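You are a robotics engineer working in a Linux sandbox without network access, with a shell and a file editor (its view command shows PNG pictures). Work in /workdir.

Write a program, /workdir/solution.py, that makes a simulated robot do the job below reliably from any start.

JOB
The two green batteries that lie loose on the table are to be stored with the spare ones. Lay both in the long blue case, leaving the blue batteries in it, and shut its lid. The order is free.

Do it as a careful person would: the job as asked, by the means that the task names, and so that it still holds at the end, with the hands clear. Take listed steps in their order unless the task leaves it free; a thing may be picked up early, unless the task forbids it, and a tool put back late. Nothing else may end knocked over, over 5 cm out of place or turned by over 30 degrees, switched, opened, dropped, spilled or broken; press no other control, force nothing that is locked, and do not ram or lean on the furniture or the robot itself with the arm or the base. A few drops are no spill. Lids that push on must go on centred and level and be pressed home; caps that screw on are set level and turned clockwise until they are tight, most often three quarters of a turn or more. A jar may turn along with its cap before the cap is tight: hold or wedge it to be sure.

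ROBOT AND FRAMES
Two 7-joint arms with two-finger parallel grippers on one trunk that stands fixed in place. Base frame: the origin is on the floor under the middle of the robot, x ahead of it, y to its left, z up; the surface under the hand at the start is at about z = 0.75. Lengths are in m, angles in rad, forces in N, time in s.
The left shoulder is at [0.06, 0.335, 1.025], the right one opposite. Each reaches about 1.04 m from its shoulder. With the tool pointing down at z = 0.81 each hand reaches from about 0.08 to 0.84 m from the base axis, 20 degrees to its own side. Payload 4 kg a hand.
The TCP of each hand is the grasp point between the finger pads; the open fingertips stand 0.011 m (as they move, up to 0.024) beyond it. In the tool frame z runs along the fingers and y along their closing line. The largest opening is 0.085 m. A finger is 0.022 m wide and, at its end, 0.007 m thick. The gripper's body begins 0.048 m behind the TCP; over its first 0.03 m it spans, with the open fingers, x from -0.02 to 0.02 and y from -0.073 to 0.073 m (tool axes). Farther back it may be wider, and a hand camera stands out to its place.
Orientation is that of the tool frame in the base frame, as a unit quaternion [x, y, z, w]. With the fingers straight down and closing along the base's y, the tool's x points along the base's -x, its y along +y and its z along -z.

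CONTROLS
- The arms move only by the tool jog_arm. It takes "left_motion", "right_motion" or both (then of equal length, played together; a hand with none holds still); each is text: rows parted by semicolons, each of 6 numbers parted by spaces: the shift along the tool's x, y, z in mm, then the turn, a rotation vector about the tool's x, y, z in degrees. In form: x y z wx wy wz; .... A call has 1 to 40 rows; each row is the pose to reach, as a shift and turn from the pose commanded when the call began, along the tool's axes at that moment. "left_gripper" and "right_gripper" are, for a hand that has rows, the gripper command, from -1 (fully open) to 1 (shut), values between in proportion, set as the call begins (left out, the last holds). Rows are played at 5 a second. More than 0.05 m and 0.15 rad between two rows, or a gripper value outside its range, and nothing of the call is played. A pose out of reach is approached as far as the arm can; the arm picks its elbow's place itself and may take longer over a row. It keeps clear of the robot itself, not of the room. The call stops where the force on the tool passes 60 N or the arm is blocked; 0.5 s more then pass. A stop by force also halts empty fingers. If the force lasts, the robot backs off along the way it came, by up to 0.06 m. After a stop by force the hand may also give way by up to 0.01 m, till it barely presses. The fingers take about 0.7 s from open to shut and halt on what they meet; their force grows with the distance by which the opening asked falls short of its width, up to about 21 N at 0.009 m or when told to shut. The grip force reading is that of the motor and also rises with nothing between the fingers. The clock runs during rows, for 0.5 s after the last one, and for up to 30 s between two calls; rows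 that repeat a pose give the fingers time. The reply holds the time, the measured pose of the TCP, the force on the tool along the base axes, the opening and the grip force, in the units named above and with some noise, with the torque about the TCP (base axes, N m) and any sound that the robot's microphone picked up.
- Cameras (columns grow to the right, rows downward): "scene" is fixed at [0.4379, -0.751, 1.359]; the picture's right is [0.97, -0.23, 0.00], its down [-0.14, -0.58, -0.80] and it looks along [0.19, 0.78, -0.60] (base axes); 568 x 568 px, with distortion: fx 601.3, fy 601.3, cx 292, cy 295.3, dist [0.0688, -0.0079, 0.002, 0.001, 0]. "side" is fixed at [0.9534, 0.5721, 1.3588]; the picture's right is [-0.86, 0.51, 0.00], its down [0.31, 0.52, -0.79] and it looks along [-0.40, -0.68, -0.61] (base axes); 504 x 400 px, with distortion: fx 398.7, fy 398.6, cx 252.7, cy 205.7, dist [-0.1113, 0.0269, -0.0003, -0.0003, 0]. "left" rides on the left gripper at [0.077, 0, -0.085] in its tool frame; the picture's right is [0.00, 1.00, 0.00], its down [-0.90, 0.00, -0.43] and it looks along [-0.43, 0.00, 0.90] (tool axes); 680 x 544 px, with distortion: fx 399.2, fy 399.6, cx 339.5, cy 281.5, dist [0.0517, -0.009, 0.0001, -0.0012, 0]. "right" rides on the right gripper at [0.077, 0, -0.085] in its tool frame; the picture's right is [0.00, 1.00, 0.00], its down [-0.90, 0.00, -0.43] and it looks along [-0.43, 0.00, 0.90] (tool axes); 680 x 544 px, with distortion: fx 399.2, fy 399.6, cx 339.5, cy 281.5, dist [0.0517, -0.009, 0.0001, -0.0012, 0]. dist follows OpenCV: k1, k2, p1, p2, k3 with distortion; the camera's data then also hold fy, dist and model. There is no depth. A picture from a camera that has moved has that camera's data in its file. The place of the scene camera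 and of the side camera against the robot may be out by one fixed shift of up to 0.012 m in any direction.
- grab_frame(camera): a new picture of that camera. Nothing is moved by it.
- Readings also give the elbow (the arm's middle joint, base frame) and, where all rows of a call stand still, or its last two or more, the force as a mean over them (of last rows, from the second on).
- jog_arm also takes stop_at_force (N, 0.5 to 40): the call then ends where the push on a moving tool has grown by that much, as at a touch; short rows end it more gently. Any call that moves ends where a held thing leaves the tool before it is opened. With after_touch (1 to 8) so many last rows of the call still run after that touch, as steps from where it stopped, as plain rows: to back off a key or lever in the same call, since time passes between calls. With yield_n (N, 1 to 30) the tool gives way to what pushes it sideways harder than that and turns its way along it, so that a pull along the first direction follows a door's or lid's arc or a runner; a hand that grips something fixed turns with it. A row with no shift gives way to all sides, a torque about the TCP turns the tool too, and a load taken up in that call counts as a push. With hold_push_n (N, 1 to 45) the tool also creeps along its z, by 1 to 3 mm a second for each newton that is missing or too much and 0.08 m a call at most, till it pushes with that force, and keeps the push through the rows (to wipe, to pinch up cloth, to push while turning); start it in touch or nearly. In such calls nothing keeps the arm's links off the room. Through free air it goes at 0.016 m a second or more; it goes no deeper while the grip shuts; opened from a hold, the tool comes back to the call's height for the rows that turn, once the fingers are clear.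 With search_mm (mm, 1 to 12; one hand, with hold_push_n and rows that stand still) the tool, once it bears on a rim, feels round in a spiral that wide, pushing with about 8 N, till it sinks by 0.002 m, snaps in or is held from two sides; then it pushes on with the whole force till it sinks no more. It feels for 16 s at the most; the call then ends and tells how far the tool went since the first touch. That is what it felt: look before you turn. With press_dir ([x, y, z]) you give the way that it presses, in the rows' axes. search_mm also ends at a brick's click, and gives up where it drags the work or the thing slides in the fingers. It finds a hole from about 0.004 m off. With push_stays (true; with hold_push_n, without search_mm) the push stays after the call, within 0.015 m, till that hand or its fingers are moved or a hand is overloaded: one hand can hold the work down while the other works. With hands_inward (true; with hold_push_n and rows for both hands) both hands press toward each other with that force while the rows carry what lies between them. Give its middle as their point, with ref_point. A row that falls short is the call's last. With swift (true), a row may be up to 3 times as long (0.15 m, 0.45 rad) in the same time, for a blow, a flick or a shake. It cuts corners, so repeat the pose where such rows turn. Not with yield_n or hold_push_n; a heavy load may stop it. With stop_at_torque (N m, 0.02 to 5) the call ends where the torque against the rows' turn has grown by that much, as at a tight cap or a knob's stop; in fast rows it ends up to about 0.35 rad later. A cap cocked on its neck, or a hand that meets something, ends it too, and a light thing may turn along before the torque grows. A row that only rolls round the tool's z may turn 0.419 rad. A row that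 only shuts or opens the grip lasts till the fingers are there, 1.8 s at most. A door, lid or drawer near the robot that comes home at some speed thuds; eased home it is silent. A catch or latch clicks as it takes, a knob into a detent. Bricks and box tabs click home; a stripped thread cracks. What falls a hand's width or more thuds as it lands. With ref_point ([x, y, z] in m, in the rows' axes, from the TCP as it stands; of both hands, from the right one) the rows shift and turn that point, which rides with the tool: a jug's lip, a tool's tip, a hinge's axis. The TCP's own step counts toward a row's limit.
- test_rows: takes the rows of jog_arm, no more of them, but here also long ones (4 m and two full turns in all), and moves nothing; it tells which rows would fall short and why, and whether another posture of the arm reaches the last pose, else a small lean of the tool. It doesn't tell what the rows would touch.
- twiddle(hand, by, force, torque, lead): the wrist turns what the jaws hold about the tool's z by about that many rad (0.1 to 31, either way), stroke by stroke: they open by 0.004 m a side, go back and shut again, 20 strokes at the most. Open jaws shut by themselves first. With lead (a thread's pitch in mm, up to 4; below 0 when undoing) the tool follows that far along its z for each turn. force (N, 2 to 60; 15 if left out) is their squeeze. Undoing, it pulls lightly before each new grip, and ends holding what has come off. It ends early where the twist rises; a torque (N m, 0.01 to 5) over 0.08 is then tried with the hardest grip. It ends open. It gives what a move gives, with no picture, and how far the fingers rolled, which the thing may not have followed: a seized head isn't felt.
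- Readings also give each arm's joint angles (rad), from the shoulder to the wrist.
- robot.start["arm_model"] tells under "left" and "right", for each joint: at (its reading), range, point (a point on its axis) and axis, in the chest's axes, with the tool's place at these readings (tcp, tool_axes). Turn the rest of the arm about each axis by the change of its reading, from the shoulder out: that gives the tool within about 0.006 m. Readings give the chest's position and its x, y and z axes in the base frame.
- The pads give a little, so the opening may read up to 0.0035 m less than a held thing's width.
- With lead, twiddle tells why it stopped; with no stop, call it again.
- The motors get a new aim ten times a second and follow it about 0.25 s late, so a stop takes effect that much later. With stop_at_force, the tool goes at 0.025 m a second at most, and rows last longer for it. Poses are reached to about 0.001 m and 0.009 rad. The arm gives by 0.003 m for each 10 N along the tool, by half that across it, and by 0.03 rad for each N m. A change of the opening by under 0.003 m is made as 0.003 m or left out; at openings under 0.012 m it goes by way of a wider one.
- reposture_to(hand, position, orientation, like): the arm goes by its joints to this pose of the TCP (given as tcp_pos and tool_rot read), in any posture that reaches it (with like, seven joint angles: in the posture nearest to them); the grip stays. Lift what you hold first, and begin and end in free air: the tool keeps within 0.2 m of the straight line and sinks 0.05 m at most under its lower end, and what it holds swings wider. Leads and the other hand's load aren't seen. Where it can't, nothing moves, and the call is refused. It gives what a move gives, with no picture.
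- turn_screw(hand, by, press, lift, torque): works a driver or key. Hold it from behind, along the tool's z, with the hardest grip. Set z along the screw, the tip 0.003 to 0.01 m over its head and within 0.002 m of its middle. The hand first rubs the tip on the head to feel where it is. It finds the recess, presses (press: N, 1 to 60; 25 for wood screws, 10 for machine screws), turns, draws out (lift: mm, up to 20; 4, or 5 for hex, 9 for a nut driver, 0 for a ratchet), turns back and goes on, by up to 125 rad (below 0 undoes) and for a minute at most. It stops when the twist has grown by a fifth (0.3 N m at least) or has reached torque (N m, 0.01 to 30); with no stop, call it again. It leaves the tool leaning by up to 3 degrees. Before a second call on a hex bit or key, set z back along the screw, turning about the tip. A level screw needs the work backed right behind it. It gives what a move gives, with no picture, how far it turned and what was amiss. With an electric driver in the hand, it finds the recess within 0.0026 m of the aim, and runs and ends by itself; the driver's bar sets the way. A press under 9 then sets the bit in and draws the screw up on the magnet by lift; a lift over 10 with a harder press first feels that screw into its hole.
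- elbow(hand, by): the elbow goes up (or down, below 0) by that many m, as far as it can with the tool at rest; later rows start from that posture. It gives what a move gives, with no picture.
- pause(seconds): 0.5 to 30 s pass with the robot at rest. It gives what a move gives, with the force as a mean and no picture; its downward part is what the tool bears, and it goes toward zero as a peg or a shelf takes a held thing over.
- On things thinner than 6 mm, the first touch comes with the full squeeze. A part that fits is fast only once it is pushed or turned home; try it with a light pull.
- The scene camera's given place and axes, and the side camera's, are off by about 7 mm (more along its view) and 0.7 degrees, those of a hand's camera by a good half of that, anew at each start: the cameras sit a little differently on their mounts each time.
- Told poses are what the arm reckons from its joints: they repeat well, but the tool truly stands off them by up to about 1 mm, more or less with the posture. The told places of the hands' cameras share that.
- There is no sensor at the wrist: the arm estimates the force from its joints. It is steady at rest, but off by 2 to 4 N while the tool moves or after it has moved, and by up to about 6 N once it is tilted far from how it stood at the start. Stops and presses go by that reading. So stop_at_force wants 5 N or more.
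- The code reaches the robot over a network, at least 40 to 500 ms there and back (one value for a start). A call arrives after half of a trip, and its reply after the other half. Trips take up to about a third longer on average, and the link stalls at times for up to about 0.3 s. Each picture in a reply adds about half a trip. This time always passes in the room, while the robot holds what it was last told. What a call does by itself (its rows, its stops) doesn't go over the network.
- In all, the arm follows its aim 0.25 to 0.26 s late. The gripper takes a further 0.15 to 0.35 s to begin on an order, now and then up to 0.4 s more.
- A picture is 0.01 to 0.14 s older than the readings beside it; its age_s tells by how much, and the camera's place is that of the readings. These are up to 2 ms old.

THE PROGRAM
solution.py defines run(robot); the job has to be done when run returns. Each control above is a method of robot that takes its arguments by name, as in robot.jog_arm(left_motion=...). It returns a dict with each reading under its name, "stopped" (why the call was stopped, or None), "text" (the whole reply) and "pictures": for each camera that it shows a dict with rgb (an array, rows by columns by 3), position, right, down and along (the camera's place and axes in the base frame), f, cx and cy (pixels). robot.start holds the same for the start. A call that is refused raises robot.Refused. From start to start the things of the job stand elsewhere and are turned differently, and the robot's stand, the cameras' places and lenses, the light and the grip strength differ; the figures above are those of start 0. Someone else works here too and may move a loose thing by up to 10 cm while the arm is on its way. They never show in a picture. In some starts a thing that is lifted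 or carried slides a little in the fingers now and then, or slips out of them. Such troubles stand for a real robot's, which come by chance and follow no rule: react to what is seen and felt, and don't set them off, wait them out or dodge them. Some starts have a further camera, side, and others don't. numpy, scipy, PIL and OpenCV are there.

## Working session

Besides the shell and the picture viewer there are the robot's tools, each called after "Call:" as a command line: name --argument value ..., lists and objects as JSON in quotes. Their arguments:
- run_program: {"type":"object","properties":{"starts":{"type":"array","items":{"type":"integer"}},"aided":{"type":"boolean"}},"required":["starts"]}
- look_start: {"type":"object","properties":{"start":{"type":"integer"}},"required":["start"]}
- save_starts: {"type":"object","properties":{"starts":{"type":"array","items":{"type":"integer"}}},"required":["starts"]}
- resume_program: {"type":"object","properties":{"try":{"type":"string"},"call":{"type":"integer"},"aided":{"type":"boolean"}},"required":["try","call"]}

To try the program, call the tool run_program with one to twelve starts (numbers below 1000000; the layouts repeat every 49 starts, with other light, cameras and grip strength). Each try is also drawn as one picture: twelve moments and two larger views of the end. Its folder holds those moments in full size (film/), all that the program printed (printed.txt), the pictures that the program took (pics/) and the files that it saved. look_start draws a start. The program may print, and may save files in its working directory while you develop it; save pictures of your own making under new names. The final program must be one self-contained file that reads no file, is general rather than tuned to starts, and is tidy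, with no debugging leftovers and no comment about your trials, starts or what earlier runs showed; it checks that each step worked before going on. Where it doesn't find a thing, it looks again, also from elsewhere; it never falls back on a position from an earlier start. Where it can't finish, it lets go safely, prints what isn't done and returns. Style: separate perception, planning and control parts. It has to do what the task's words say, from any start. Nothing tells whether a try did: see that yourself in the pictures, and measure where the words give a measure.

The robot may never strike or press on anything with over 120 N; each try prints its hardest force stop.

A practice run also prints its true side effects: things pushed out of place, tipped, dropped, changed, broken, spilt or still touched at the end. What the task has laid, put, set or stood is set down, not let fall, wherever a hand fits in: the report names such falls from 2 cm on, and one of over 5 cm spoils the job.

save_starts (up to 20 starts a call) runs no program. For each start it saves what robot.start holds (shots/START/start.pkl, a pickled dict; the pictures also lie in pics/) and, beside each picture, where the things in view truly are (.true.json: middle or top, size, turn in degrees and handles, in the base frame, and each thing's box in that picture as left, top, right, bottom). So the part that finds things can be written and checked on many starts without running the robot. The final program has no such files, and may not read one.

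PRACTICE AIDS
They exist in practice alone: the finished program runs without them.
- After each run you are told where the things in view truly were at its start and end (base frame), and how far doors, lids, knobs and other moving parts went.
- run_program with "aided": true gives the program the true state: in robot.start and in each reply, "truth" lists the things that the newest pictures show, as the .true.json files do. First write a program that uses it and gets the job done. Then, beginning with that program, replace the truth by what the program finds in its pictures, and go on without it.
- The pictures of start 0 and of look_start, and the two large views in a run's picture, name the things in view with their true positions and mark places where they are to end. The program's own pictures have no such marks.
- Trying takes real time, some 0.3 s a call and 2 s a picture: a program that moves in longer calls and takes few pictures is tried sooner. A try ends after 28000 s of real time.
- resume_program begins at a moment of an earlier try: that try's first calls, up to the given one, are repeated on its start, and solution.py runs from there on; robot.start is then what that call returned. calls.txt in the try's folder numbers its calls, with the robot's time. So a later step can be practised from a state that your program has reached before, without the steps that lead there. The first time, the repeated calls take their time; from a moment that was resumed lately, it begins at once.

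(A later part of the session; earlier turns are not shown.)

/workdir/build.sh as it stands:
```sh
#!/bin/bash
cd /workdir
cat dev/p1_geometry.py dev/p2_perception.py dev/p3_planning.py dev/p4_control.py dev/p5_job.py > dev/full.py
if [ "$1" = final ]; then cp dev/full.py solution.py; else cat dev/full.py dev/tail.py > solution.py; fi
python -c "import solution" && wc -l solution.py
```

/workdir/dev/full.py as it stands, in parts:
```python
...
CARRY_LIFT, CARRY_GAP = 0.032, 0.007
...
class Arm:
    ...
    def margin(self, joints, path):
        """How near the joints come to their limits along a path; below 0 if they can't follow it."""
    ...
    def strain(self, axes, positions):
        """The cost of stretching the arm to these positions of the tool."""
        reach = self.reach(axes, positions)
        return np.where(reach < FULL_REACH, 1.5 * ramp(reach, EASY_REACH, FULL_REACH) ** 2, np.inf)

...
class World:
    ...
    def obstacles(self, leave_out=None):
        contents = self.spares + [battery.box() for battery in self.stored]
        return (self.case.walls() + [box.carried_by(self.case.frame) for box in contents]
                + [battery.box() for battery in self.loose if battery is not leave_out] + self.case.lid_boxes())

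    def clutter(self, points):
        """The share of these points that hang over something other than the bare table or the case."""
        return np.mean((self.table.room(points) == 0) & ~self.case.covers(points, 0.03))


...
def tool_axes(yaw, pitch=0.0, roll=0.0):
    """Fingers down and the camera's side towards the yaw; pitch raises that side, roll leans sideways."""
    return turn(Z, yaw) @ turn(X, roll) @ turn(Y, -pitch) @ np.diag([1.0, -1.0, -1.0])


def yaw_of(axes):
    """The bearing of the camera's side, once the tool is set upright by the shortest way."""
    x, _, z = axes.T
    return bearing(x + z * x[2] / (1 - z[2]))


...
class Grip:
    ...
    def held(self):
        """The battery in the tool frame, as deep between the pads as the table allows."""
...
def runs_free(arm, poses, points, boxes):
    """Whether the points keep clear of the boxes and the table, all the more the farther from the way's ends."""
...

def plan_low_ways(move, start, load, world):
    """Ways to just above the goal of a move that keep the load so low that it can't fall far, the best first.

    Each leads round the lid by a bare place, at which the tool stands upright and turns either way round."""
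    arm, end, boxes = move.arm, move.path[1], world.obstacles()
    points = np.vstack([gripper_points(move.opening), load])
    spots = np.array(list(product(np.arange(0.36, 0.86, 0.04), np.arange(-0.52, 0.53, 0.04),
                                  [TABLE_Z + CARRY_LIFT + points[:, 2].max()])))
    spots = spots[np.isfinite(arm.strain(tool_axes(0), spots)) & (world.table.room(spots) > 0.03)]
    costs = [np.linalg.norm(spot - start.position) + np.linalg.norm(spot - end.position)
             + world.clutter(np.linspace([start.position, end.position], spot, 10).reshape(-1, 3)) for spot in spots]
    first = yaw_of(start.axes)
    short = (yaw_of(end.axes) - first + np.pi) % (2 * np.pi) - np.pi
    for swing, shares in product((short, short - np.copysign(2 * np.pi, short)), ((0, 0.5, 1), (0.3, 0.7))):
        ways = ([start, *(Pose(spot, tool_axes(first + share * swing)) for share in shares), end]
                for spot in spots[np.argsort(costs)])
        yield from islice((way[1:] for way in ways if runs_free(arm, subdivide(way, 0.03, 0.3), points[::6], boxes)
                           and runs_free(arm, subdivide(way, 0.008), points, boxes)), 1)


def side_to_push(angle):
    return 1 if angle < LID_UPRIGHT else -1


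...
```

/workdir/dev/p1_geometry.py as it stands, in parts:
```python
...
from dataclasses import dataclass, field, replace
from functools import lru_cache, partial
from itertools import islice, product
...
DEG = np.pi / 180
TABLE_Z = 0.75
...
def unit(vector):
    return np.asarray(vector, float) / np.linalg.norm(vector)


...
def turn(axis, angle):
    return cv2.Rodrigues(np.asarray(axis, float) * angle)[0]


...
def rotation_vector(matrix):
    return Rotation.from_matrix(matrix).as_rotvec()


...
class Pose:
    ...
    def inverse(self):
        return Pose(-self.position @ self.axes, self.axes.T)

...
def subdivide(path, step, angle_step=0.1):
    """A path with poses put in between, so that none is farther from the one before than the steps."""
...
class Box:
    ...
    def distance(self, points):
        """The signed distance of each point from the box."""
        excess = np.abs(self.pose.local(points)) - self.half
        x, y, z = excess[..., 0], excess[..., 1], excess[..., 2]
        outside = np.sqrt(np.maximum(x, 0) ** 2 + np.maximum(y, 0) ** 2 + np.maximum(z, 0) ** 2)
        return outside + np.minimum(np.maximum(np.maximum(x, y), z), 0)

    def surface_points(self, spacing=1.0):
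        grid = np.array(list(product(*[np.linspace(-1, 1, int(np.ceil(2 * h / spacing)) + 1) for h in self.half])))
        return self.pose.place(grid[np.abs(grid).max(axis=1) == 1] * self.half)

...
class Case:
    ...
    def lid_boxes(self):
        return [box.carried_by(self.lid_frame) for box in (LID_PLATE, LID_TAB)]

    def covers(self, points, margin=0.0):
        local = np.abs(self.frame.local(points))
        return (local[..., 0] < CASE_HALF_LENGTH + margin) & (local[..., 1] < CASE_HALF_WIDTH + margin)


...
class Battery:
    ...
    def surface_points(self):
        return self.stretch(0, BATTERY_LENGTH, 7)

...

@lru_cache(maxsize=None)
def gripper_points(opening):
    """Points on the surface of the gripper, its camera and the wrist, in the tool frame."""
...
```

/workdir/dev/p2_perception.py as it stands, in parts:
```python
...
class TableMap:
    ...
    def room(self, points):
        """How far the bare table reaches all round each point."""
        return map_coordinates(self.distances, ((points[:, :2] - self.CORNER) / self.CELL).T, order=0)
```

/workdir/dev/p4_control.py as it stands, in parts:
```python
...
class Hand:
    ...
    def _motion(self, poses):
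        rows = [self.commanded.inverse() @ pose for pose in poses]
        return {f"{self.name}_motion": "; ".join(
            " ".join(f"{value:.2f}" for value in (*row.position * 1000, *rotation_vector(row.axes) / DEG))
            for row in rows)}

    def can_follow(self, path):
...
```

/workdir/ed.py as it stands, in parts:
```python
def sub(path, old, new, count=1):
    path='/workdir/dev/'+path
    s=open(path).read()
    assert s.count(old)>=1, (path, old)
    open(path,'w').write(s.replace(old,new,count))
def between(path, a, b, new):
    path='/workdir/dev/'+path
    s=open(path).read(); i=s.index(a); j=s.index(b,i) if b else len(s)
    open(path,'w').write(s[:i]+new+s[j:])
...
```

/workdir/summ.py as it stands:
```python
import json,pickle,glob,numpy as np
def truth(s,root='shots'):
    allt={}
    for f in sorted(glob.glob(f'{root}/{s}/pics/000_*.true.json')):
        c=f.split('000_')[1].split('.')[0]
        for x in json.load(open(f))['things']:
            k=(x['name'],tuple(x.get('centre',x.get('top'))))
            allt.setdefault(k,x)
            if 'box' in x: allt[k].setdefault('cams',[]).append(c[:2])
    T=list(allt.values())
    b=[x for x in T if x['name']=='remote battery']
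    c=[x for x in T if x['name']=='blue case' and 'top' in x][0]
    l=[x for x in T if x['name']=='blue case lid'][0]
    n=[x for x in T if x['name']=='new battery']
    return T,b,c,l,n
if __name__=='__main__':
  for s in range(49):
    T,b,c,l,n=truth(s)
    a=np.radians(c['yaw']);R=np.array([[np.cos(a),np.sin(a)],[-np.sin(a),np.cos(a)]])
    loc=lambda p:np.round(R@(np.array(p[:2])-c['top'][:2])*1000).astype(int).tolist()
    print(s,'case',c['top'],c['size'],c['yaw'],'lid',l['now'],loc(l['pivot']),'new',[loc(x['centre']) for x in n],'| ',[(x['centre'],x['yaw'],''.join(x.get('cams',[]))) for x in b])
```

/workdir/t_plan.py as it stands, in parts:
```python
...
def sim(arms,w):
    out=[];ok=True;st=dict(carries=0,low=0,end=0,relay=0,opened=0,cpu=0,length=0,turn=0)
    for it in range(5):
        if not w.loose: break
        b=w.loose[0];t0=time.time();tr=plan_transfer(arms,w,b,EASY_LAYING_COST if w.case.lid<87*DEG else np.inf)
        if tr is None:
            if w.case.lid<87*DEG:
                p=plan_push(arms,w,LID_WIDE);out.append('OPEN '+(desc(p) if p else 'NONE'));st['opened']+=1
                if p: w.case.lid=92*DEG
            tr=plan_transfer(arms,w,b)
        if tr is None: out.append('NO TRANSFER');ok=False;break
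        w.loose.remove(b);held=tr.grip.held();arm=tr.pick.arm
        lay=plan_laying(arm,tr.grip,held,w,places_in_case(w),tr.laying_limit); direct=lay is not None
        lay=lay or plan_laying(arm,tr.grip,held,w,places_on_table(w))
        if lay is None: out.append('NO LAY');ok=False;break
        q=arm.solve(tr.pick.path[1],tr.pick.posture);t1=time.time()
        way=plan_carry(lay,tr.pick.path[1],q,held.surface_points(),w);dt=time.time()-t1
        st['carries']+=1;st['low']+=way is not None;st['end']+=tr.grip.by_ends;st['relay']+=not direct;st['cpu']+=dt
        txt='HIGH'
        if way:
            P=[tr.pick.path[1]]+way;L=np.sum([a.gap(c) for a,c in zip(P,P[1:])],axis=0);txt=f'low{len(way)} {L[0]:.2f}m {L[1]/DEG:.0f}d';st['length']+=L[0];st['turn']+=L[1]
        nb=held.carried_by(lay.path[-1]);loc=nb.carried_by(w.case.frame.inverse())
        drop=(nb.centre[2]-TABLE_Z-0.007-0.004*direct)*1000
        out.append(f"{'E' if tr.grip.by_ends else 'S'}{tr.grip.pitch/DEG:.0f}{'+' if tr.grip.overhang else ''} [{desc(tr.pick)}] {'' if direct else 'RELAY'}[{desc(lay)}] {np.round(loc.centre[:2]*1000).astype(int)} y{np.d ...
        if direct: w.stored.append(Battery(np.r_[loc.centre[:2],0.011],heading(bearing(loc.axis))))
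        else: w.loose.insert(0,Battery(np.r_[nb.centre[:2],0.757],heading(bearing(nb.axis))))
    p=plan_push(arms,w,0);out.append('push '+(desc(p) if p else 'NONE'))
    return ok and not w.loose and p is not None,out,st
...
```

```bash
cd /workdir && cp -r dev dev_v2 && cat > /tmp/e1.py <<'EOF'
from ed import *
between(P, "def plan_low_ways(", "def side_to_push(", '''def detours(spots, start, end, world):
    """Index pairs of spots by which a way leads round the lid; those of short ways over bare table come first."""
    def price(firsts, lasts):
        lines = np.linspace(firsts, lasts, 12)
        blocked = world.case.lid_boxes()[0].distance(lines).min(axis=0) < 0.01
        return np.where(blocked, np.inf, np.linalg.norm(lasts - firsts, axis=-1) + 0.3 * world.clutter(lines))

    costs = price(start, spots)[:, None] + 0.9 * price(spots[:, None], spots) + price(spots, end)
    return np.argwhere(np.isfinite(costs))[np.argsort(costs[np.isfinite(costs)])].tolist()


def plan_low_ways(move, start, load, world):
    """Ways to just above the goal of a move that keep the load so low that it can't fall far, the best first.

    Each leads by two bare spots, between which the tool stands upright and turns either way round."""
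    arm, end, boxes = move.arm, move.path[1], world.obstacles()
    points = np.vstack([gripper_points(move.opening), load])
    spots = np.array(list(product(np.arange(0.36, 0.86, 0.04), np.arange(-0.52, 0.53, 0.04),
                                  [TABLE_Z + CARRY_LIFT + points[:, 2].max()])))
    spots = spots[np.isfinite(arm.strain(tool_axes(0), spots)) & (world.table.room(spots) > 0.03)]
    pairs = detours(spots, start.position, end.position, world)

    def roughly_free(way):
        return runs_free(arm, subdivide(way, 0.03, 0.3), points[::6], boxes)

    def first_way(yaws):
        def via(spot, stage):
            return Pose(spot, tool_axes(yaws[stage]))

        leaves = cache(lambda index: roughly_free([start, via(spots[index], 0)]))
        arrives = cache(lambda index: roughly_free([via(spots[index], 2), end]))
        ways = ([start, *map(via, np.linspace(spots[a], spots[b], 3), range(3)), end]
                for a, b in pairs if leaves(a) and arrives(b))
        return next((way[1:] for way in islice(ways, 400)
                     if roughly_free(way) and runs_free(arm, subdivide(way, 0.008), points, boxes)), None)

    first = yaw_of(start.axes)
    short = (yaw_of(end.axes) - first + np.pi) % (2 * np.pi) - np.pi
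    swings = (short, short - np.copysign(2 * np.pi, short))
    return filter(None, (first_way(first + swing * np.array(shares))
                         for shares in ((0, 0.5, 1), (0.25, 0.5, 0.75)) for swing in swings))


''')
sub(P, "return np.mean((self.table.room(points) == 0) & ~self.case.covers(points, 0.03))", "return np.mean((self.table.room(points) == 0) & ~self.case.covers(points, 0.03), axis=0)")
sub(Q, "return map_coordinates(self.distances, ((points[:, :2] - self.CORNER) / self.CELL).T, order=0)", "return map_coordinates(self.distances, np.moveaxis((points[..., :2] - self.CORNER) / self.CELL, -1, 0), order=0)")
sub(G, "from functools import lru_cache, partial", "from functools import cache, partial")
sub(G, "@lru_cache(maxsize=None)", "@cache")
sub(C, '''        rows = [self.commanded.inverse() @ pose for pose in poses]
        return {f"{self.name}_motion": "; ".join(
            " ".join(f"{value:.2f}" for value in (*row.position * 1000, *rotation_vector(row.axes) / DEG))
            for row in rows)}
''', '''        """The rows that lead through these poses; their rotation vectors grow on past half a turn."""
        rows, vector = [], np.zeros(3)
        for pose in poses:
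            change = self.commanded.inverse() @ pose
            before, vector = vector, rotation_vector(change.axes)
            if np.linalg.norm(vector - before) > np.pi:
                vector -= 2 * np.pi * unit(vector)
            rows.append(" ".join(f"{value:.2f}" for value in (*change.position * 1000, *vector / DEG)))
        return {f"{self.name}_motion": "; ".join(rows)}
''')
EOF
cat ed.py; python --version; python /tmp/e1.py && ./build.sh
python - <<'EOF'
import re
s=open('/workdir/t_plan.py').read()
s=s.replace("way=plan_carry(lay,tr.pick.path[1],q,held.surface_points(),w);dt=time.time()-t1",
"""way=None;nw=0
        for cand in plan_low_ways(lay,tr.pick.path[1],held.surface_points(),w):
            nw+=1
            if arm.margin(q,subdivide([tr.pick.path[1]]+cand+lay.path[::-1],0.05,0.3))>-0.02: way=cand;break
        dt=time.time()-t1""").replace("txt='HIGH'","txt=f'HIGH{nw}'").replace("low{len(way)}","low{nw}")
open('/workdir/t_plan.py','w').write(s)
EOF
timeout 560 python t_plan.py "[32,33,34,35,37,41,43,81,86,90]" all
```

```text
def sub(path, old, new, count=1):
    path='/workdir/dev/'+path
    s=open(path).read()
    assert s.count(old)>=1, (path, old)
    open(path,'w').write(s.replace(old,new,count))
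def between(path, a, b, new):
    path='/workdir/dev/'+path
    s=open(path).read(); i=s.index(a); j=s.index(b,i) if b else len(s)
    open(path,'w').write(s[:i]+new+s[j:])
G,Q,P,C,J='p1_geometry.py','p2_perception.py','p3_planning.py','p4_control.py','p5_job.py'
Python 3.13.15
1674 solution.py
32 OK E0 [r c0.1 t0] [r c0.9 t0] [ 44 -16] y0 d1 low1 0.61m 134d 0.3s | E15 [l c1.4 t15] [l c1.4 t30] [28 16] y180 d2 low1 0.32m 216d 0.0s | push l c0.0 t0
33 OK E39 [r c0.7 t39] [r c0.6 t10] [ 36 -16] y180 d0 low1 0.50m 106d 0.1s | E15 [l c0.1 t15] [l c1.4 t30] [28 16] y180 d2 low1 0.40m 66d 0.0s | push r c0.4 t12
34 OK S39 [r c2.0 t39] [r c1.5 t39] [60  0] y90 d1 low1 0.61m 239d 0.1s | S20 [l c0.6 t20] [l c1.3 t22] [16  0] y90 d2 low1 0.41m 181d 0.0s | push r c0.0 t0
35 OK S-10 [r c0.5 t10] [r c1.0 t14] [60  0] y90 d2 low2 0.21m 232d 0.1s | S30 [l c0.8 t30] [l c1.4 t30] [12  0] y120 d1 low1 0.33m 156d 0.0s | push r c0.5 t24
37 OK E0 [r c0.0 t0] [r c0.9 t0] [ 36 -16] y180 d1 low1 0.35m 172d 0.1s | E0 [l c0.1 t0] RELAY[l c0.0 t0] [-31 195] y156 d1 low1 0.40m 107d 0.0s | E15 [r c0.1 t15] [r c1.4 t30] [40 16] y0 d2 low1 0.47m 69d 0.2s | push r c0.0 t0
41 OK E0 [r c0.1 t0] [r c1.0 t0] [ 44 -16] y0 d1 low1 0.57m 39d 0.3s | E28 [l c0.4 t28] [l c1.3 t30] [44  8] y180 d1 low1 0.63m 116d 0.2s | push r c0.1 t12
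43 OK E54 [l c1.3 t54] [l c0.5 t10] [ 32 -16] y180 d0 low1 0.68m 121d 0.5s | E15 [l c0.1 t15] [l c1.4 t30] [24 16] y180 d2 low1 0.44m 176d 0.1s | push l c0.0 t0
81 OK S-10 [l c0.6 t10] [l c0.7 t10] [60  0] y90 d1 low1 0.34m 101d 0.0s | S-10 [r c0.8 t10] [r c1.3 t10] [16  0] y105 d1 low2 0.63m 259d 0.4s | push l c0.0 t0
86 OK S0+ [l c1.3 t0] [l c2.5 t20] [4 0] y90 d5 low2 0.77m 207d 0.6s | S-10 [r c0.5 t10] [r c0.7 t10] [56  0] y90 d1 low2 0.38m 282d 0.1s | push r c0.0 t0
90 OK E28 [l c0.4 t28] [l c0.7 t10] [ 28 -16] y180 d0 low1 0.64m 96d 0.2s | E28 [r c0.4 t28] [r c2.3 t20] [20  8] y15 d2 low1 0.59m 204d 0.2s | push r c0.1 t12
{'carries': 21, 'low': 21, 'end': 13, 'relay': 1, 'opened': 0, 'cpu': 3.7528152465820312, 'length': np.float64(10.291422518792876), 'turn': np.float64(57.23397672126001)}
```

```bash
cd /workdir && timeout 570 python t_plan.py "range(98)" high
```

```text
19 OK OPEN r c0.3 t24 | S10 [r c0.4 t10] [r c2.1 t20] [8 0] y90 d4 low1 0.25m 141d 0.0s | S20 [l c0.6 t20] [l c5.0 t31] [56 -4] y90 d7 HIGH0 38.5s | push r c0.3 t24
44 OK E0 [r c0.0 t0] [r c0.9 t0] [ 40 -16] y0 d1 HIGH0 3.7s | E39 [l c0.7 t39] [l c1.5 t10] [40  8] y0 d0 low1 0.44m 157d 0.1s | push l c0.0 t0
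62 OK E39 [l c0.8 t39] [l c1.0 t0] [ 44 -20] y180 d1 HIGH4 0.1s | E54 [l c2.1 t54] [l c2.3 t0] [44  0] y180 d1 low1 0.36m 62d 0.0s | push l c0.0 t0
68 OK OPEN r c0.3 t24 | E15 [l c0.1 t15] [l c5.3 t22] [ 48 -16] y180 d6 HIGH0 6.9s | S-10 [r c0.5 t10] [r c3.4 t30] [8 0] y90 d6 low2 0.25m 287d 0.1s | push r c0.3 t24
69 OK S47 [l c3.6 t47] [l c2.5 t47] [4 0] y45 d1 low1 0.42m 134d 0.0s | S39 [r c1.6 t39] [r c1.8 t40] [60  0] y60 d2 HIGH4 0.1s | push l c0.7 t34
93 OK E28 [l c0.4 t28] [l c0.7 t10] [ 40 -16] y180 d0 low1 0.43m 110d 0.1s | E15 [r c0.1 t15] [r c1.4 t30] [28 16] y180 d2 HIGH0 4.6s | push l c0.0 t0
{'carries': 224, 'low': 218, 'end': 127, 'relay': 28, 'opened': 17, 'cpu': 77.79620313644409, 'length': np.float64(79.81526821603316), 'turn': np.float64(495.00468901960676)}
```

Call:
run_program --starts '[1061,1062,1063,1064,1066,1070,46,47,48,1031]' --aided true

```text
start 1061: the program ran to its end; ended at 188 s after 76 calls; force stops 0; side effects: none; picture: runs/015_start1061/film.png
truly, at the start (base frame, m): remote battery middle [0.683, -0.24, 0.757], turned -128.0 degrees; blue case top [0.584, 0.11, 0.754], turned -174.0 degrees; remote battery middle [0.782, 0.332, 0.757], turned -3.0 degrees; blue case lid middle [0.588, 0.074, 0.809], turned to 79.9 degrees (shut 0.0, open 95.0); blue case middle [0.584, 0.11, 0.76], turned -174.0 degrees; new battery middle [0.647, 0.137, 0.761], turned -172.0 degrees; new battery middle [0.647, 0.121, 0.761], turned -175.0 degrees; new battery middle [0.643, 0.103, 0.761], turned 10.0 degrees
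truly, at the end (base frame, m): remote battery middle [0.54, 0.119, 0.761], turned 7.0 degrees; blue case top [0.584, 0.11, 0.754], turned -174.0 degrees; remote battery middle [0.552, 0.092, 0.761], turned -174.0 degrees; blue case lid middle [0.584, 0.111, 0.775], turned to -0.0 degrees (shut 0.0, open 95.0)
truly, parts that move: blue case lid turns from 0 (shut) to 95 (open) degrees: 79.9 at the start, -0 to 79.9 on the way, -0 at the end; pink case lid turns from 0 (shut) to 95 (open) degrees: -0 at the start, -0 to -0 on the way, -0 at the end; tester cradle spring slides from 0 (shut) to 6 (open) mm: -0 at the start, -0 to -0 on the way, -0 at the end
Done: both green batteries lie in the case and its lid is shut.

start 1062: the program ran to its end; ended at 165 s after 78 calls; force stops 0; side effects: none; picture: runs/015_start1062/film.png
truly, at the start (base frame, m): remote battery middle [0.855, -0.086, 0.757], turned 112.0 degrees; blue case top [0.68, -0.022, 0.754], turned -125.0 degrees; remote battery middle [0.788, 0.331, 0.757], turned 76.0 degrees; blue case lid middle [0.71, -0.043, 0.809], turned to 79.9 degrees (shut 0.0, open 95.0); blue case middle [0.68, -0.022, 0.76], turned -125.0 degrees; new battery middle [0.724, 0.018, 0.761], turned 59.0 degrees; new battery middle [0.713, 0.033, 0.761], turned -126.0 degrees; new battery middle [0.702, 0.043, 0.761], turned -123.0 degrees
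truly, at the end (base frame, m): remote battery middle [0.652, -0.035, 0.761], turned 55.0 degrees; blue case top [0.68, -0.022, 0.754], turned -125.0 degrees; remote battery middle [0.674, -0.052, 0.761], turned -125.0 degrees; blue case lid middle [0.679, -0.022, 0.775], turned to -0.0 degrees (shut 0.0, open 95.0)
truly, parts that move: blue case lid turns from 0 (shut) to 95 (open) degrees: 79.9 at the start, -0 to 79.9 on the way, -0 at the end; test button slides from 0 (shut) to 3 (open) mm: -0 at the start, -0 to -0 on the way, -0 at the end; reverse button slides from 0 (shut) to 2 (open) mm: -0 at the start, -0 to -0 on the way, -0 at the end; forward button slides from 0 (shut) to 2 (open) mm: -0 at the start, -0 to -0 on the way, -0 at the end; pink case lid turns from 0 (shut) to 95 (open) degrees: -0 at the start, -0 to -0 on the way, -0 at the end
Done: both green batteries lie in the case and its lid is shut.

start 1063: the program ran to its end; ended at 161 s after 77 calls; force stops 0; side effects: none; picture: runs/015_start1063/film.png
truly, at the start (base frame, m): remote battery middle [0.804, -0.249, 0.757], turned -125.0 degrees; blue case top [0.646, -0.188, 0.754], turned 176.0 degrees; remote battery middle [0.691, 0.225, 0.757], turned -137.0 degrees; blue case lid middle [0.643, -0.224, 0.809], turned to 79.9 degrees (shut 0.0, open 95.0); blue case middle [0.646, -0.188, 0.76], turned 176.0 degrees; new battery middle [0.703, -0.205, 0.761], turned 0.0 degrees; new battery middle [0.71, -0.189, 0.761], turned 175.0 degrees; new battery middle [0.713, -0.173, 0.761], turned 178.0 degrees
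truly, at the end (base frame, m): remote battery middle [0.585, -0.186, 0.761], turned 86.0 degrees; blue case top [0.647, -0.188, 0.754], turned 176.0 degrees; remote battery middle [0.632, -0.188, 0.761], turned 101.0 degrees; blue case lid middle [0.647, -0.187, 0.775], turned to -0.0 degrees (shut 0.0, open 95.0)
truly, parts that move: blue case lid turns from 0 (shut) to 95 (open) degrees: 79.9 at the start, -0 to 79.9 on the way, -0 at the end; pink case lid turns from 0 (shut) to 95 (open) degrees: -0 at the start, -0 to -0 on the way, -0 at the end
Done: both green batteries lie in the case and its lid is shut.

start 1064: the program ran to its end; ended at 136 s after 78 calls; force stops 0; side effects: none; picture: runs/015_start1064/film.png
truly, at the start (base frame, m): remote battery middle [0.711, -0.196, 0.757], turned 92.0 degrees; blue case top [0.784, -0.062, 0.754], turned -149.0 degrees; remote battery middle [0.672, 0.247, 0.757], turned -113.0 degrees; blue case lid middle [0.802, -0.093, 0.809], turned to 79.9 degrees (shut 0.0, open 95.0)
truly, at the end (base frame, m): remote battery middle [0.733, -0.096, 0.761], turned -59.0 degrees; blue case top [0.784, -0.062, 0.754], turned -149.0 degrees; remote battery middle [0.77, -0.072, 0.761], turned 136.0 degrees; blue case lid middle [0.784, -0.061, 0.775], turned to -0.0 degrees (shut 0.0, open 95.0)
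truly, parts that move: blue case lid turns from 0 (shut) to 95 (open) degrees: 79.9 at the start, -0 to 79.9 on the way, -0 at the end; pink case lid turns from 0 (shut) to 95 (open) degrees: -0 at the start, -0 to -0 on the way, -0 at the end; reverse button slides from 0 (shut) to 2 (open) mm: -0 at the start, -0 to -0 on the way, -0 at the end; forward button slides from 0 (shut) to 2 (open) mm: -0 at the start, -0 to -0 on the way, -0 at the end
Done: both green batteries lie in the case and its lid is shut.

start 1066: the program ran to its end; ended at 204 s after 98 calls; force stops 0; side effects: none; picture: runs/015_start1066/film.png
truly, at the start (base frame, m): remote battery middle [0.599, -0.088, 0.757], turned 166.0 degrees; blue case top [0.58, -0.197, 0.754], turned -6.0 degrees; remote battery middle [0.693, 0.359, 0.757], turned -103.0 degrees; blue case lid middle [0.584, -0.161, 0.809], turned to 79.9 degrees (shut 0.0, open 95.0); new battery middle [0.512, -0.21, 0.761], turned -4.0 degrees; new battery middle [0.516, -0.194, 0.761], turned -7.0 degrees; new battery middle [0.524, -0.178, 0.761], turned 178.0 degrees; blue case middle [0.58, -0.197, 0.76], turned -6.0 degrees; notebook middle [0.83, -0.43, 0.756], turned -6.0 degrees
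truly, at the end (base frame, m): remote battery middle [0.618, -0.215, 0.761], turned -7.0 degrees; blue case top [0.58, -0.197, 0.754], turned -6.0 degrees; remote battery middle [0.625, -0.186, 0.761], turned 174.0 degrees; blue case lid middle [0.58, -0.198, 0.775], turned to -0.0 degrees (shut 0.0, open 95.0); new battery middle [0.512, -0.21, 0.761], turned -4.0 degrees; new battery middle [0.516, -0.194, 0.761], turned -7.0 degrees
truly, parts that move: blue case lid turns from 0 (shut) to 95 (open) degrees: 79.9 at the start, -0 to 79.9 on the way, -0 at the end; test button slides from 0 (shut) to 3 (open) mm: -0 at the start, -0 to -0 on the way, -0 at the end; pink case lid turns from 0 (shut) to 95 (open) degrees: -0 at the start, -0 to -0 on the way, -0 at the end
Done: both green batteries lie in the case and its lid is shut.

start 1070: the program ran to its end; ended at 188 s after 86 calls; force stops 0; side effects: none; picture: runs/015_start1070/film.png
truly, at the start (base frame, m): remote battery middle [0.737, -0.312, 0.757], turned -122.0 degrees; blue case top [0.641, 0.078, 0.754], turned -161.0 degrees; remote battery middle [0.797, 0.006, 0.757], turned -103.0 degrees; blue case lid middle [0.653, 0.044, 0.809], turned to 79.9 degrees (shut 0.0, open 95.0); blue case middle [0.641, 0.078, 0.76], turned -161.0 degrees; new battery middle [0.697, 0.118, 0.761], turned -159.0 degrees; new battery middle [0.7, 0.103, 0.761], turned -162.0 degrees; new battery middle [0.7, 0.085, 0.761], turned 23.0 degrees
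truly, at the end (base frame, m): remote battery middle [0.62, 0.065, 0.761], turned 34.0 degrees; blue case top [0.641, 0.078, 0.754], turned -161.0 degrees; remote battery middle [0.607, 0.084, 0.761], turned -161.0 degrees; blue case lid middle [0.641, 0.079, 0.775], turned to -0.0 degrees (shut 0.0, open 95.0)
truly, parts that move: blue case lid turns from 0 (shut) to 95 (open) degrees: 79.9 at the start, -0 to 79.9 on the way, -0 at the end; pink case lid turns from 0 (shut) to 95 (open) degrees: -0 at the start, -0 to -0 on the way, -0 at the end; test button slides from 0 (shut) to 3 (open) mm: -0 at the start, -0 to -0 on the way, -0 at the end
Done: both green batteries lie in the case and its lid is shut.

start 46: the program ran to its end; ended at 200 s after 105 calls; force stops 0; side effects: none; picture: runs/015_start46/film.png
truly, at the start (base frame, m): remote battery middle [0.716, -0.232, 0.757], turned -45.0 degrees; blue case top [0.85, -0.03, 0.754], turned -18.0 degrees; remote battery middle [0.826, 0.201, 0.757], turned -88.0 degrees; blue case lid middle [0.861, 0.004, 0.809], turned to 79.9 degrees (shut 0.0, open 95.0)
truly, at the end (base frame, m): remote battery middle [0.856, -0.033, 0.761], turned 43.0 degrees; blue case top [0.851, -0.03, 0.754], turned -18.0 degrees; remote battery middle [0.905, -0.046, 0.761], turned -137.0 degrees; blue case lid middle [0.85, -0.031, 0.775], turned to -0.0 degrees (shut 0.0, open 95.0)
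truly, parts that move: blue case lid turns from 0 (shut) to 95 (open) degrees: 79.9 at the start, -0 to 79.9 on the way, -0 at the end; pink case lid turns from 0 (shut) to 95 (open) degrees: -0 at the start, -0 to -0 on the way, -0 at the end
Done: both green batteries lie in the case and its lid is shut.

start 47: the program ran to its end; ended at 216 s after 101 calls; force stops 0; side effects: none; picture: runs/015_start47/film.png
truly, at the start (base frame, m): remote battery middle [0.759, -0.149, 0.757], turned -89.0 degrees; blue case top [0.636, -0.075, 0.754], turned -35.0 degrees; remote battery middle [0.908, 0.187, 0.757], turned 79.0 degrees; blue case lid middle [0.657, -0.046, 0.809], turned to 79.9 degrees (shut 0.0, open 95.0); new battery middle [0.581, -0.042, 0.761], turned -36.0 degrees; new battery middle [0.57, -0.054, 0.761], turned -33.0 degrees; new battery middle [0.596, -0.031, 0.761], turned 149.0 degrees; blue case middle [0.636, -0.075, 0.76], turned -35.0 degrees
truly, at the end (base frame, m): remote battery middle [0.685, -0.107, 0.761], turned -124.0 degrees; blue case top [0.636, -0.075, 0.754], turned -35.0 degrees; remote battery middle [0.637, -0.075, 0.761], turned 40.0 degrees; blue case lid middle [0.636, -0.076, 0.775], turned to -0.0 degrees (shut 0.0, open 95.0)
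truly, parts that move: blue case lid turns from 0 (shut) to 95 (open) degrees: 79.9 at the start, -0 to 79.9 on the way, -0 at the end; pink case lid turns from 0 (shut) to 95 (open) degrees: -0 at the start, -0 to -0 on the way, -0 at the end; clear case lid turns from 0 (shut) to 95 (open) degrees: -0 at the start, -0 to -0 on the way, -0 at the end
Done: both green batteries lie in the case and its lid is shut.

start 48: the program ran to its end; ended at 182 s after 100 calls; force stops 0; side effects: none; picture: runs/015_start48/film.png
truly, at the start (base frame, m): remote battery middle [0.702, -0.285, 0.757], turned 70.0 degrees; blue case top [0.767, 0.027, 0.754], turned -49.0 degrees; remote battery middle [0.638, 0.154, 0.757], turned 161.0 degrees; blue case lid middle [0.794, 0.051, 0.809], turned to 79.9 degrees (shut 0.0, open 95.0); new battery middle [0.708, 0.063, 0.761], turned -47.0 degrees; new battery middle [0.722, 0.072, 0.761], turned -50.0 degrees
truly, at the end (base frame, m): remote battery middle [0.794, 0.023, 0.761], turned 131.0 degrees; blue case top [0.767, 0.027, 0.754], turned -49.0 degrees; remote battery middle [0.773, 0.001, 0.761], turned 132.0 degrees; blue case lid middle [0.767, 0.026, 0.775], turned to -0.0 degrees (shut 0.0, open 95.0)
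truly, parts that move: blue case lid turns from 0 (shut) to 95 (open) degrees: 79.9 at the start, -0 to 79.9 on the way, -0 at the end; pink case lid turns from 0 (shut) to 95 (open) degrees: -0 at the start, -0 to -0 on the way, -0 at the end; test button slides from 0 (shut) to 3 (open) mm: -0 at the start, -0 to -0 on the way, -0 at the end
Done: both green batteries lie in the case and its lid is shut.

start 1031: the program ran to its end; ended at 243 s after 127 calls; force stops 0; side effects: none; picture: runs/015_start1031/film.png
truly, at the start (base frame, m): remote battery middle [0.821, -0.282, 0.757], turned -132.0 degrees; blue case top [0.744, -0.047, 0.754], turned 50.0 degrees; remote battery middle [0.965, 0.219, 0.757], turned -142.0 degrees; blue case lid middle [0.716, -0.024, 0.809], turned to 79.9 degrees (shut 0.0, open 95.0)
truly, at the end (base frame, m): remote battery middle [0.751, -0.039, 0.761], turned -39.0 degrees; blue case top [0.744, -0.047, 0.754], turned 50.0 degrees; remote battery middle [0.784, 0.001, 0.761], turned -37.0 degrees; blue case lid middle [0.745, -0.048, 0.775], turned to -0.0 degrees (shut 0.0, open 95.0)
truly, parts that move: blue case lid turns from 0 (shut) to 95 (open) degrees: 79.9 at the start, -0 to 91.5 on the way, -0 at the end; test button slides from 0 (shut) to 3 (open) mm: -0 at the start, -0 to -0 on the way, -0 at the end; pink case lid turns from 0 (shut) to 95 (open) degrees: -0 at the start, -0 to -0 on the way, -0 at the end; clear case lid turns from 0 (shut) to 95 (open) degrees: -0 at the start, -0 to -0 on the way, -0 at the end
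Done: both green batteries lie in the case and its lid is shut.
```

```bash
cd /workdir && cat > chk.sh <<'EOF'
#!/bin/bash
for d in runs/$1*; do echo "$d high $(grep -c HIGHCARRY $d/log.txt) low $(grep -c ' LOW' $d/log.txt) tests $(grep -c test_rows $d/log.txt) $(grep ' cpu' $d/log.txt | cut -c1-9) $(grep -h -E 'Looking|Not done|Trace|REFUSED' $d/log.txt | cut -c1-110 | tr '\n' '|')"; done
EOF
chmod +x chk.sh; ./chk.sh 015; grep -h "test_rows" runs/015*/log.txt | grep "fall short" | cut -c1-200
```

```text
runs/015_start1031 high 0 low 3 tests 3  cpu 42.3 
runs/015_start1061 high 0 low 2 tests 3  cpu 13.0 
runs/015_start1062 high 0 low 2 tests 3  cpu 8.25 
runs/015_start1063 high 0 low 2 tests 2  cpu 10.6 
runs/015_start1064 high 0 low 2 tests 3  cpu 8.23 
runs/015_start1066 high 0 low 3 tests 3  cpu 18.2 
runs/015_start1070 high 2 low 0 tests 2  cpu 18.7   #54 reposture_to REFUSED it found no way there; nothing moved|
runs/015_start46 high 0 low 3 tests 3  cpu 15.0 
runs/015_start47 high 0 low 3 tests 3  cpu 24.8 
runs/015_start48 high 0 low 4 tests 4  cpu 10.7 
  #21 test_rows right hand would fall short: row 9, 10, 11, 12, 13, 14, 15, 16 (row 9: joint 7 at its end (1 is at the shoulder); short by 0.016 m and 0.524 rad; another posture of the arm reaches the
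  #48 test_rows left hand would fall short: row 2, 3, 4, 5, 6, 7, 8, 9, 10, 11, 12, 13 (row 2: joint 7 at its end (1 is at the shoulder); short by 0.001 m and 0.052 rad; another posture of the arm rea
  #19 test_rows right hand would fall short: row 6, 7, 8, 9, 10, 11, 12 (row 6: joint 7 at its end (1 is at the shoulder); short by 0.011 m and 0.349 rad; another posture of the arm reaches the last p
  #50 test_rows right hand would fall short: row 7, 8, 9, 10, 11, 12, 13 (row 7: joint 7 at its end (1 is at the shoulder); short by 0.035 m and 0.401 rad; another posture of the arm reaches the last 
  #51 test_rows right hand would fall short: row 6, 7, 8, 9, 10, 11, 12 (row 6: joint 7 at its end (1 is at the shoulder); short by 0.043 m and 0.227 rad; another posture of the arm reaches the last p
```

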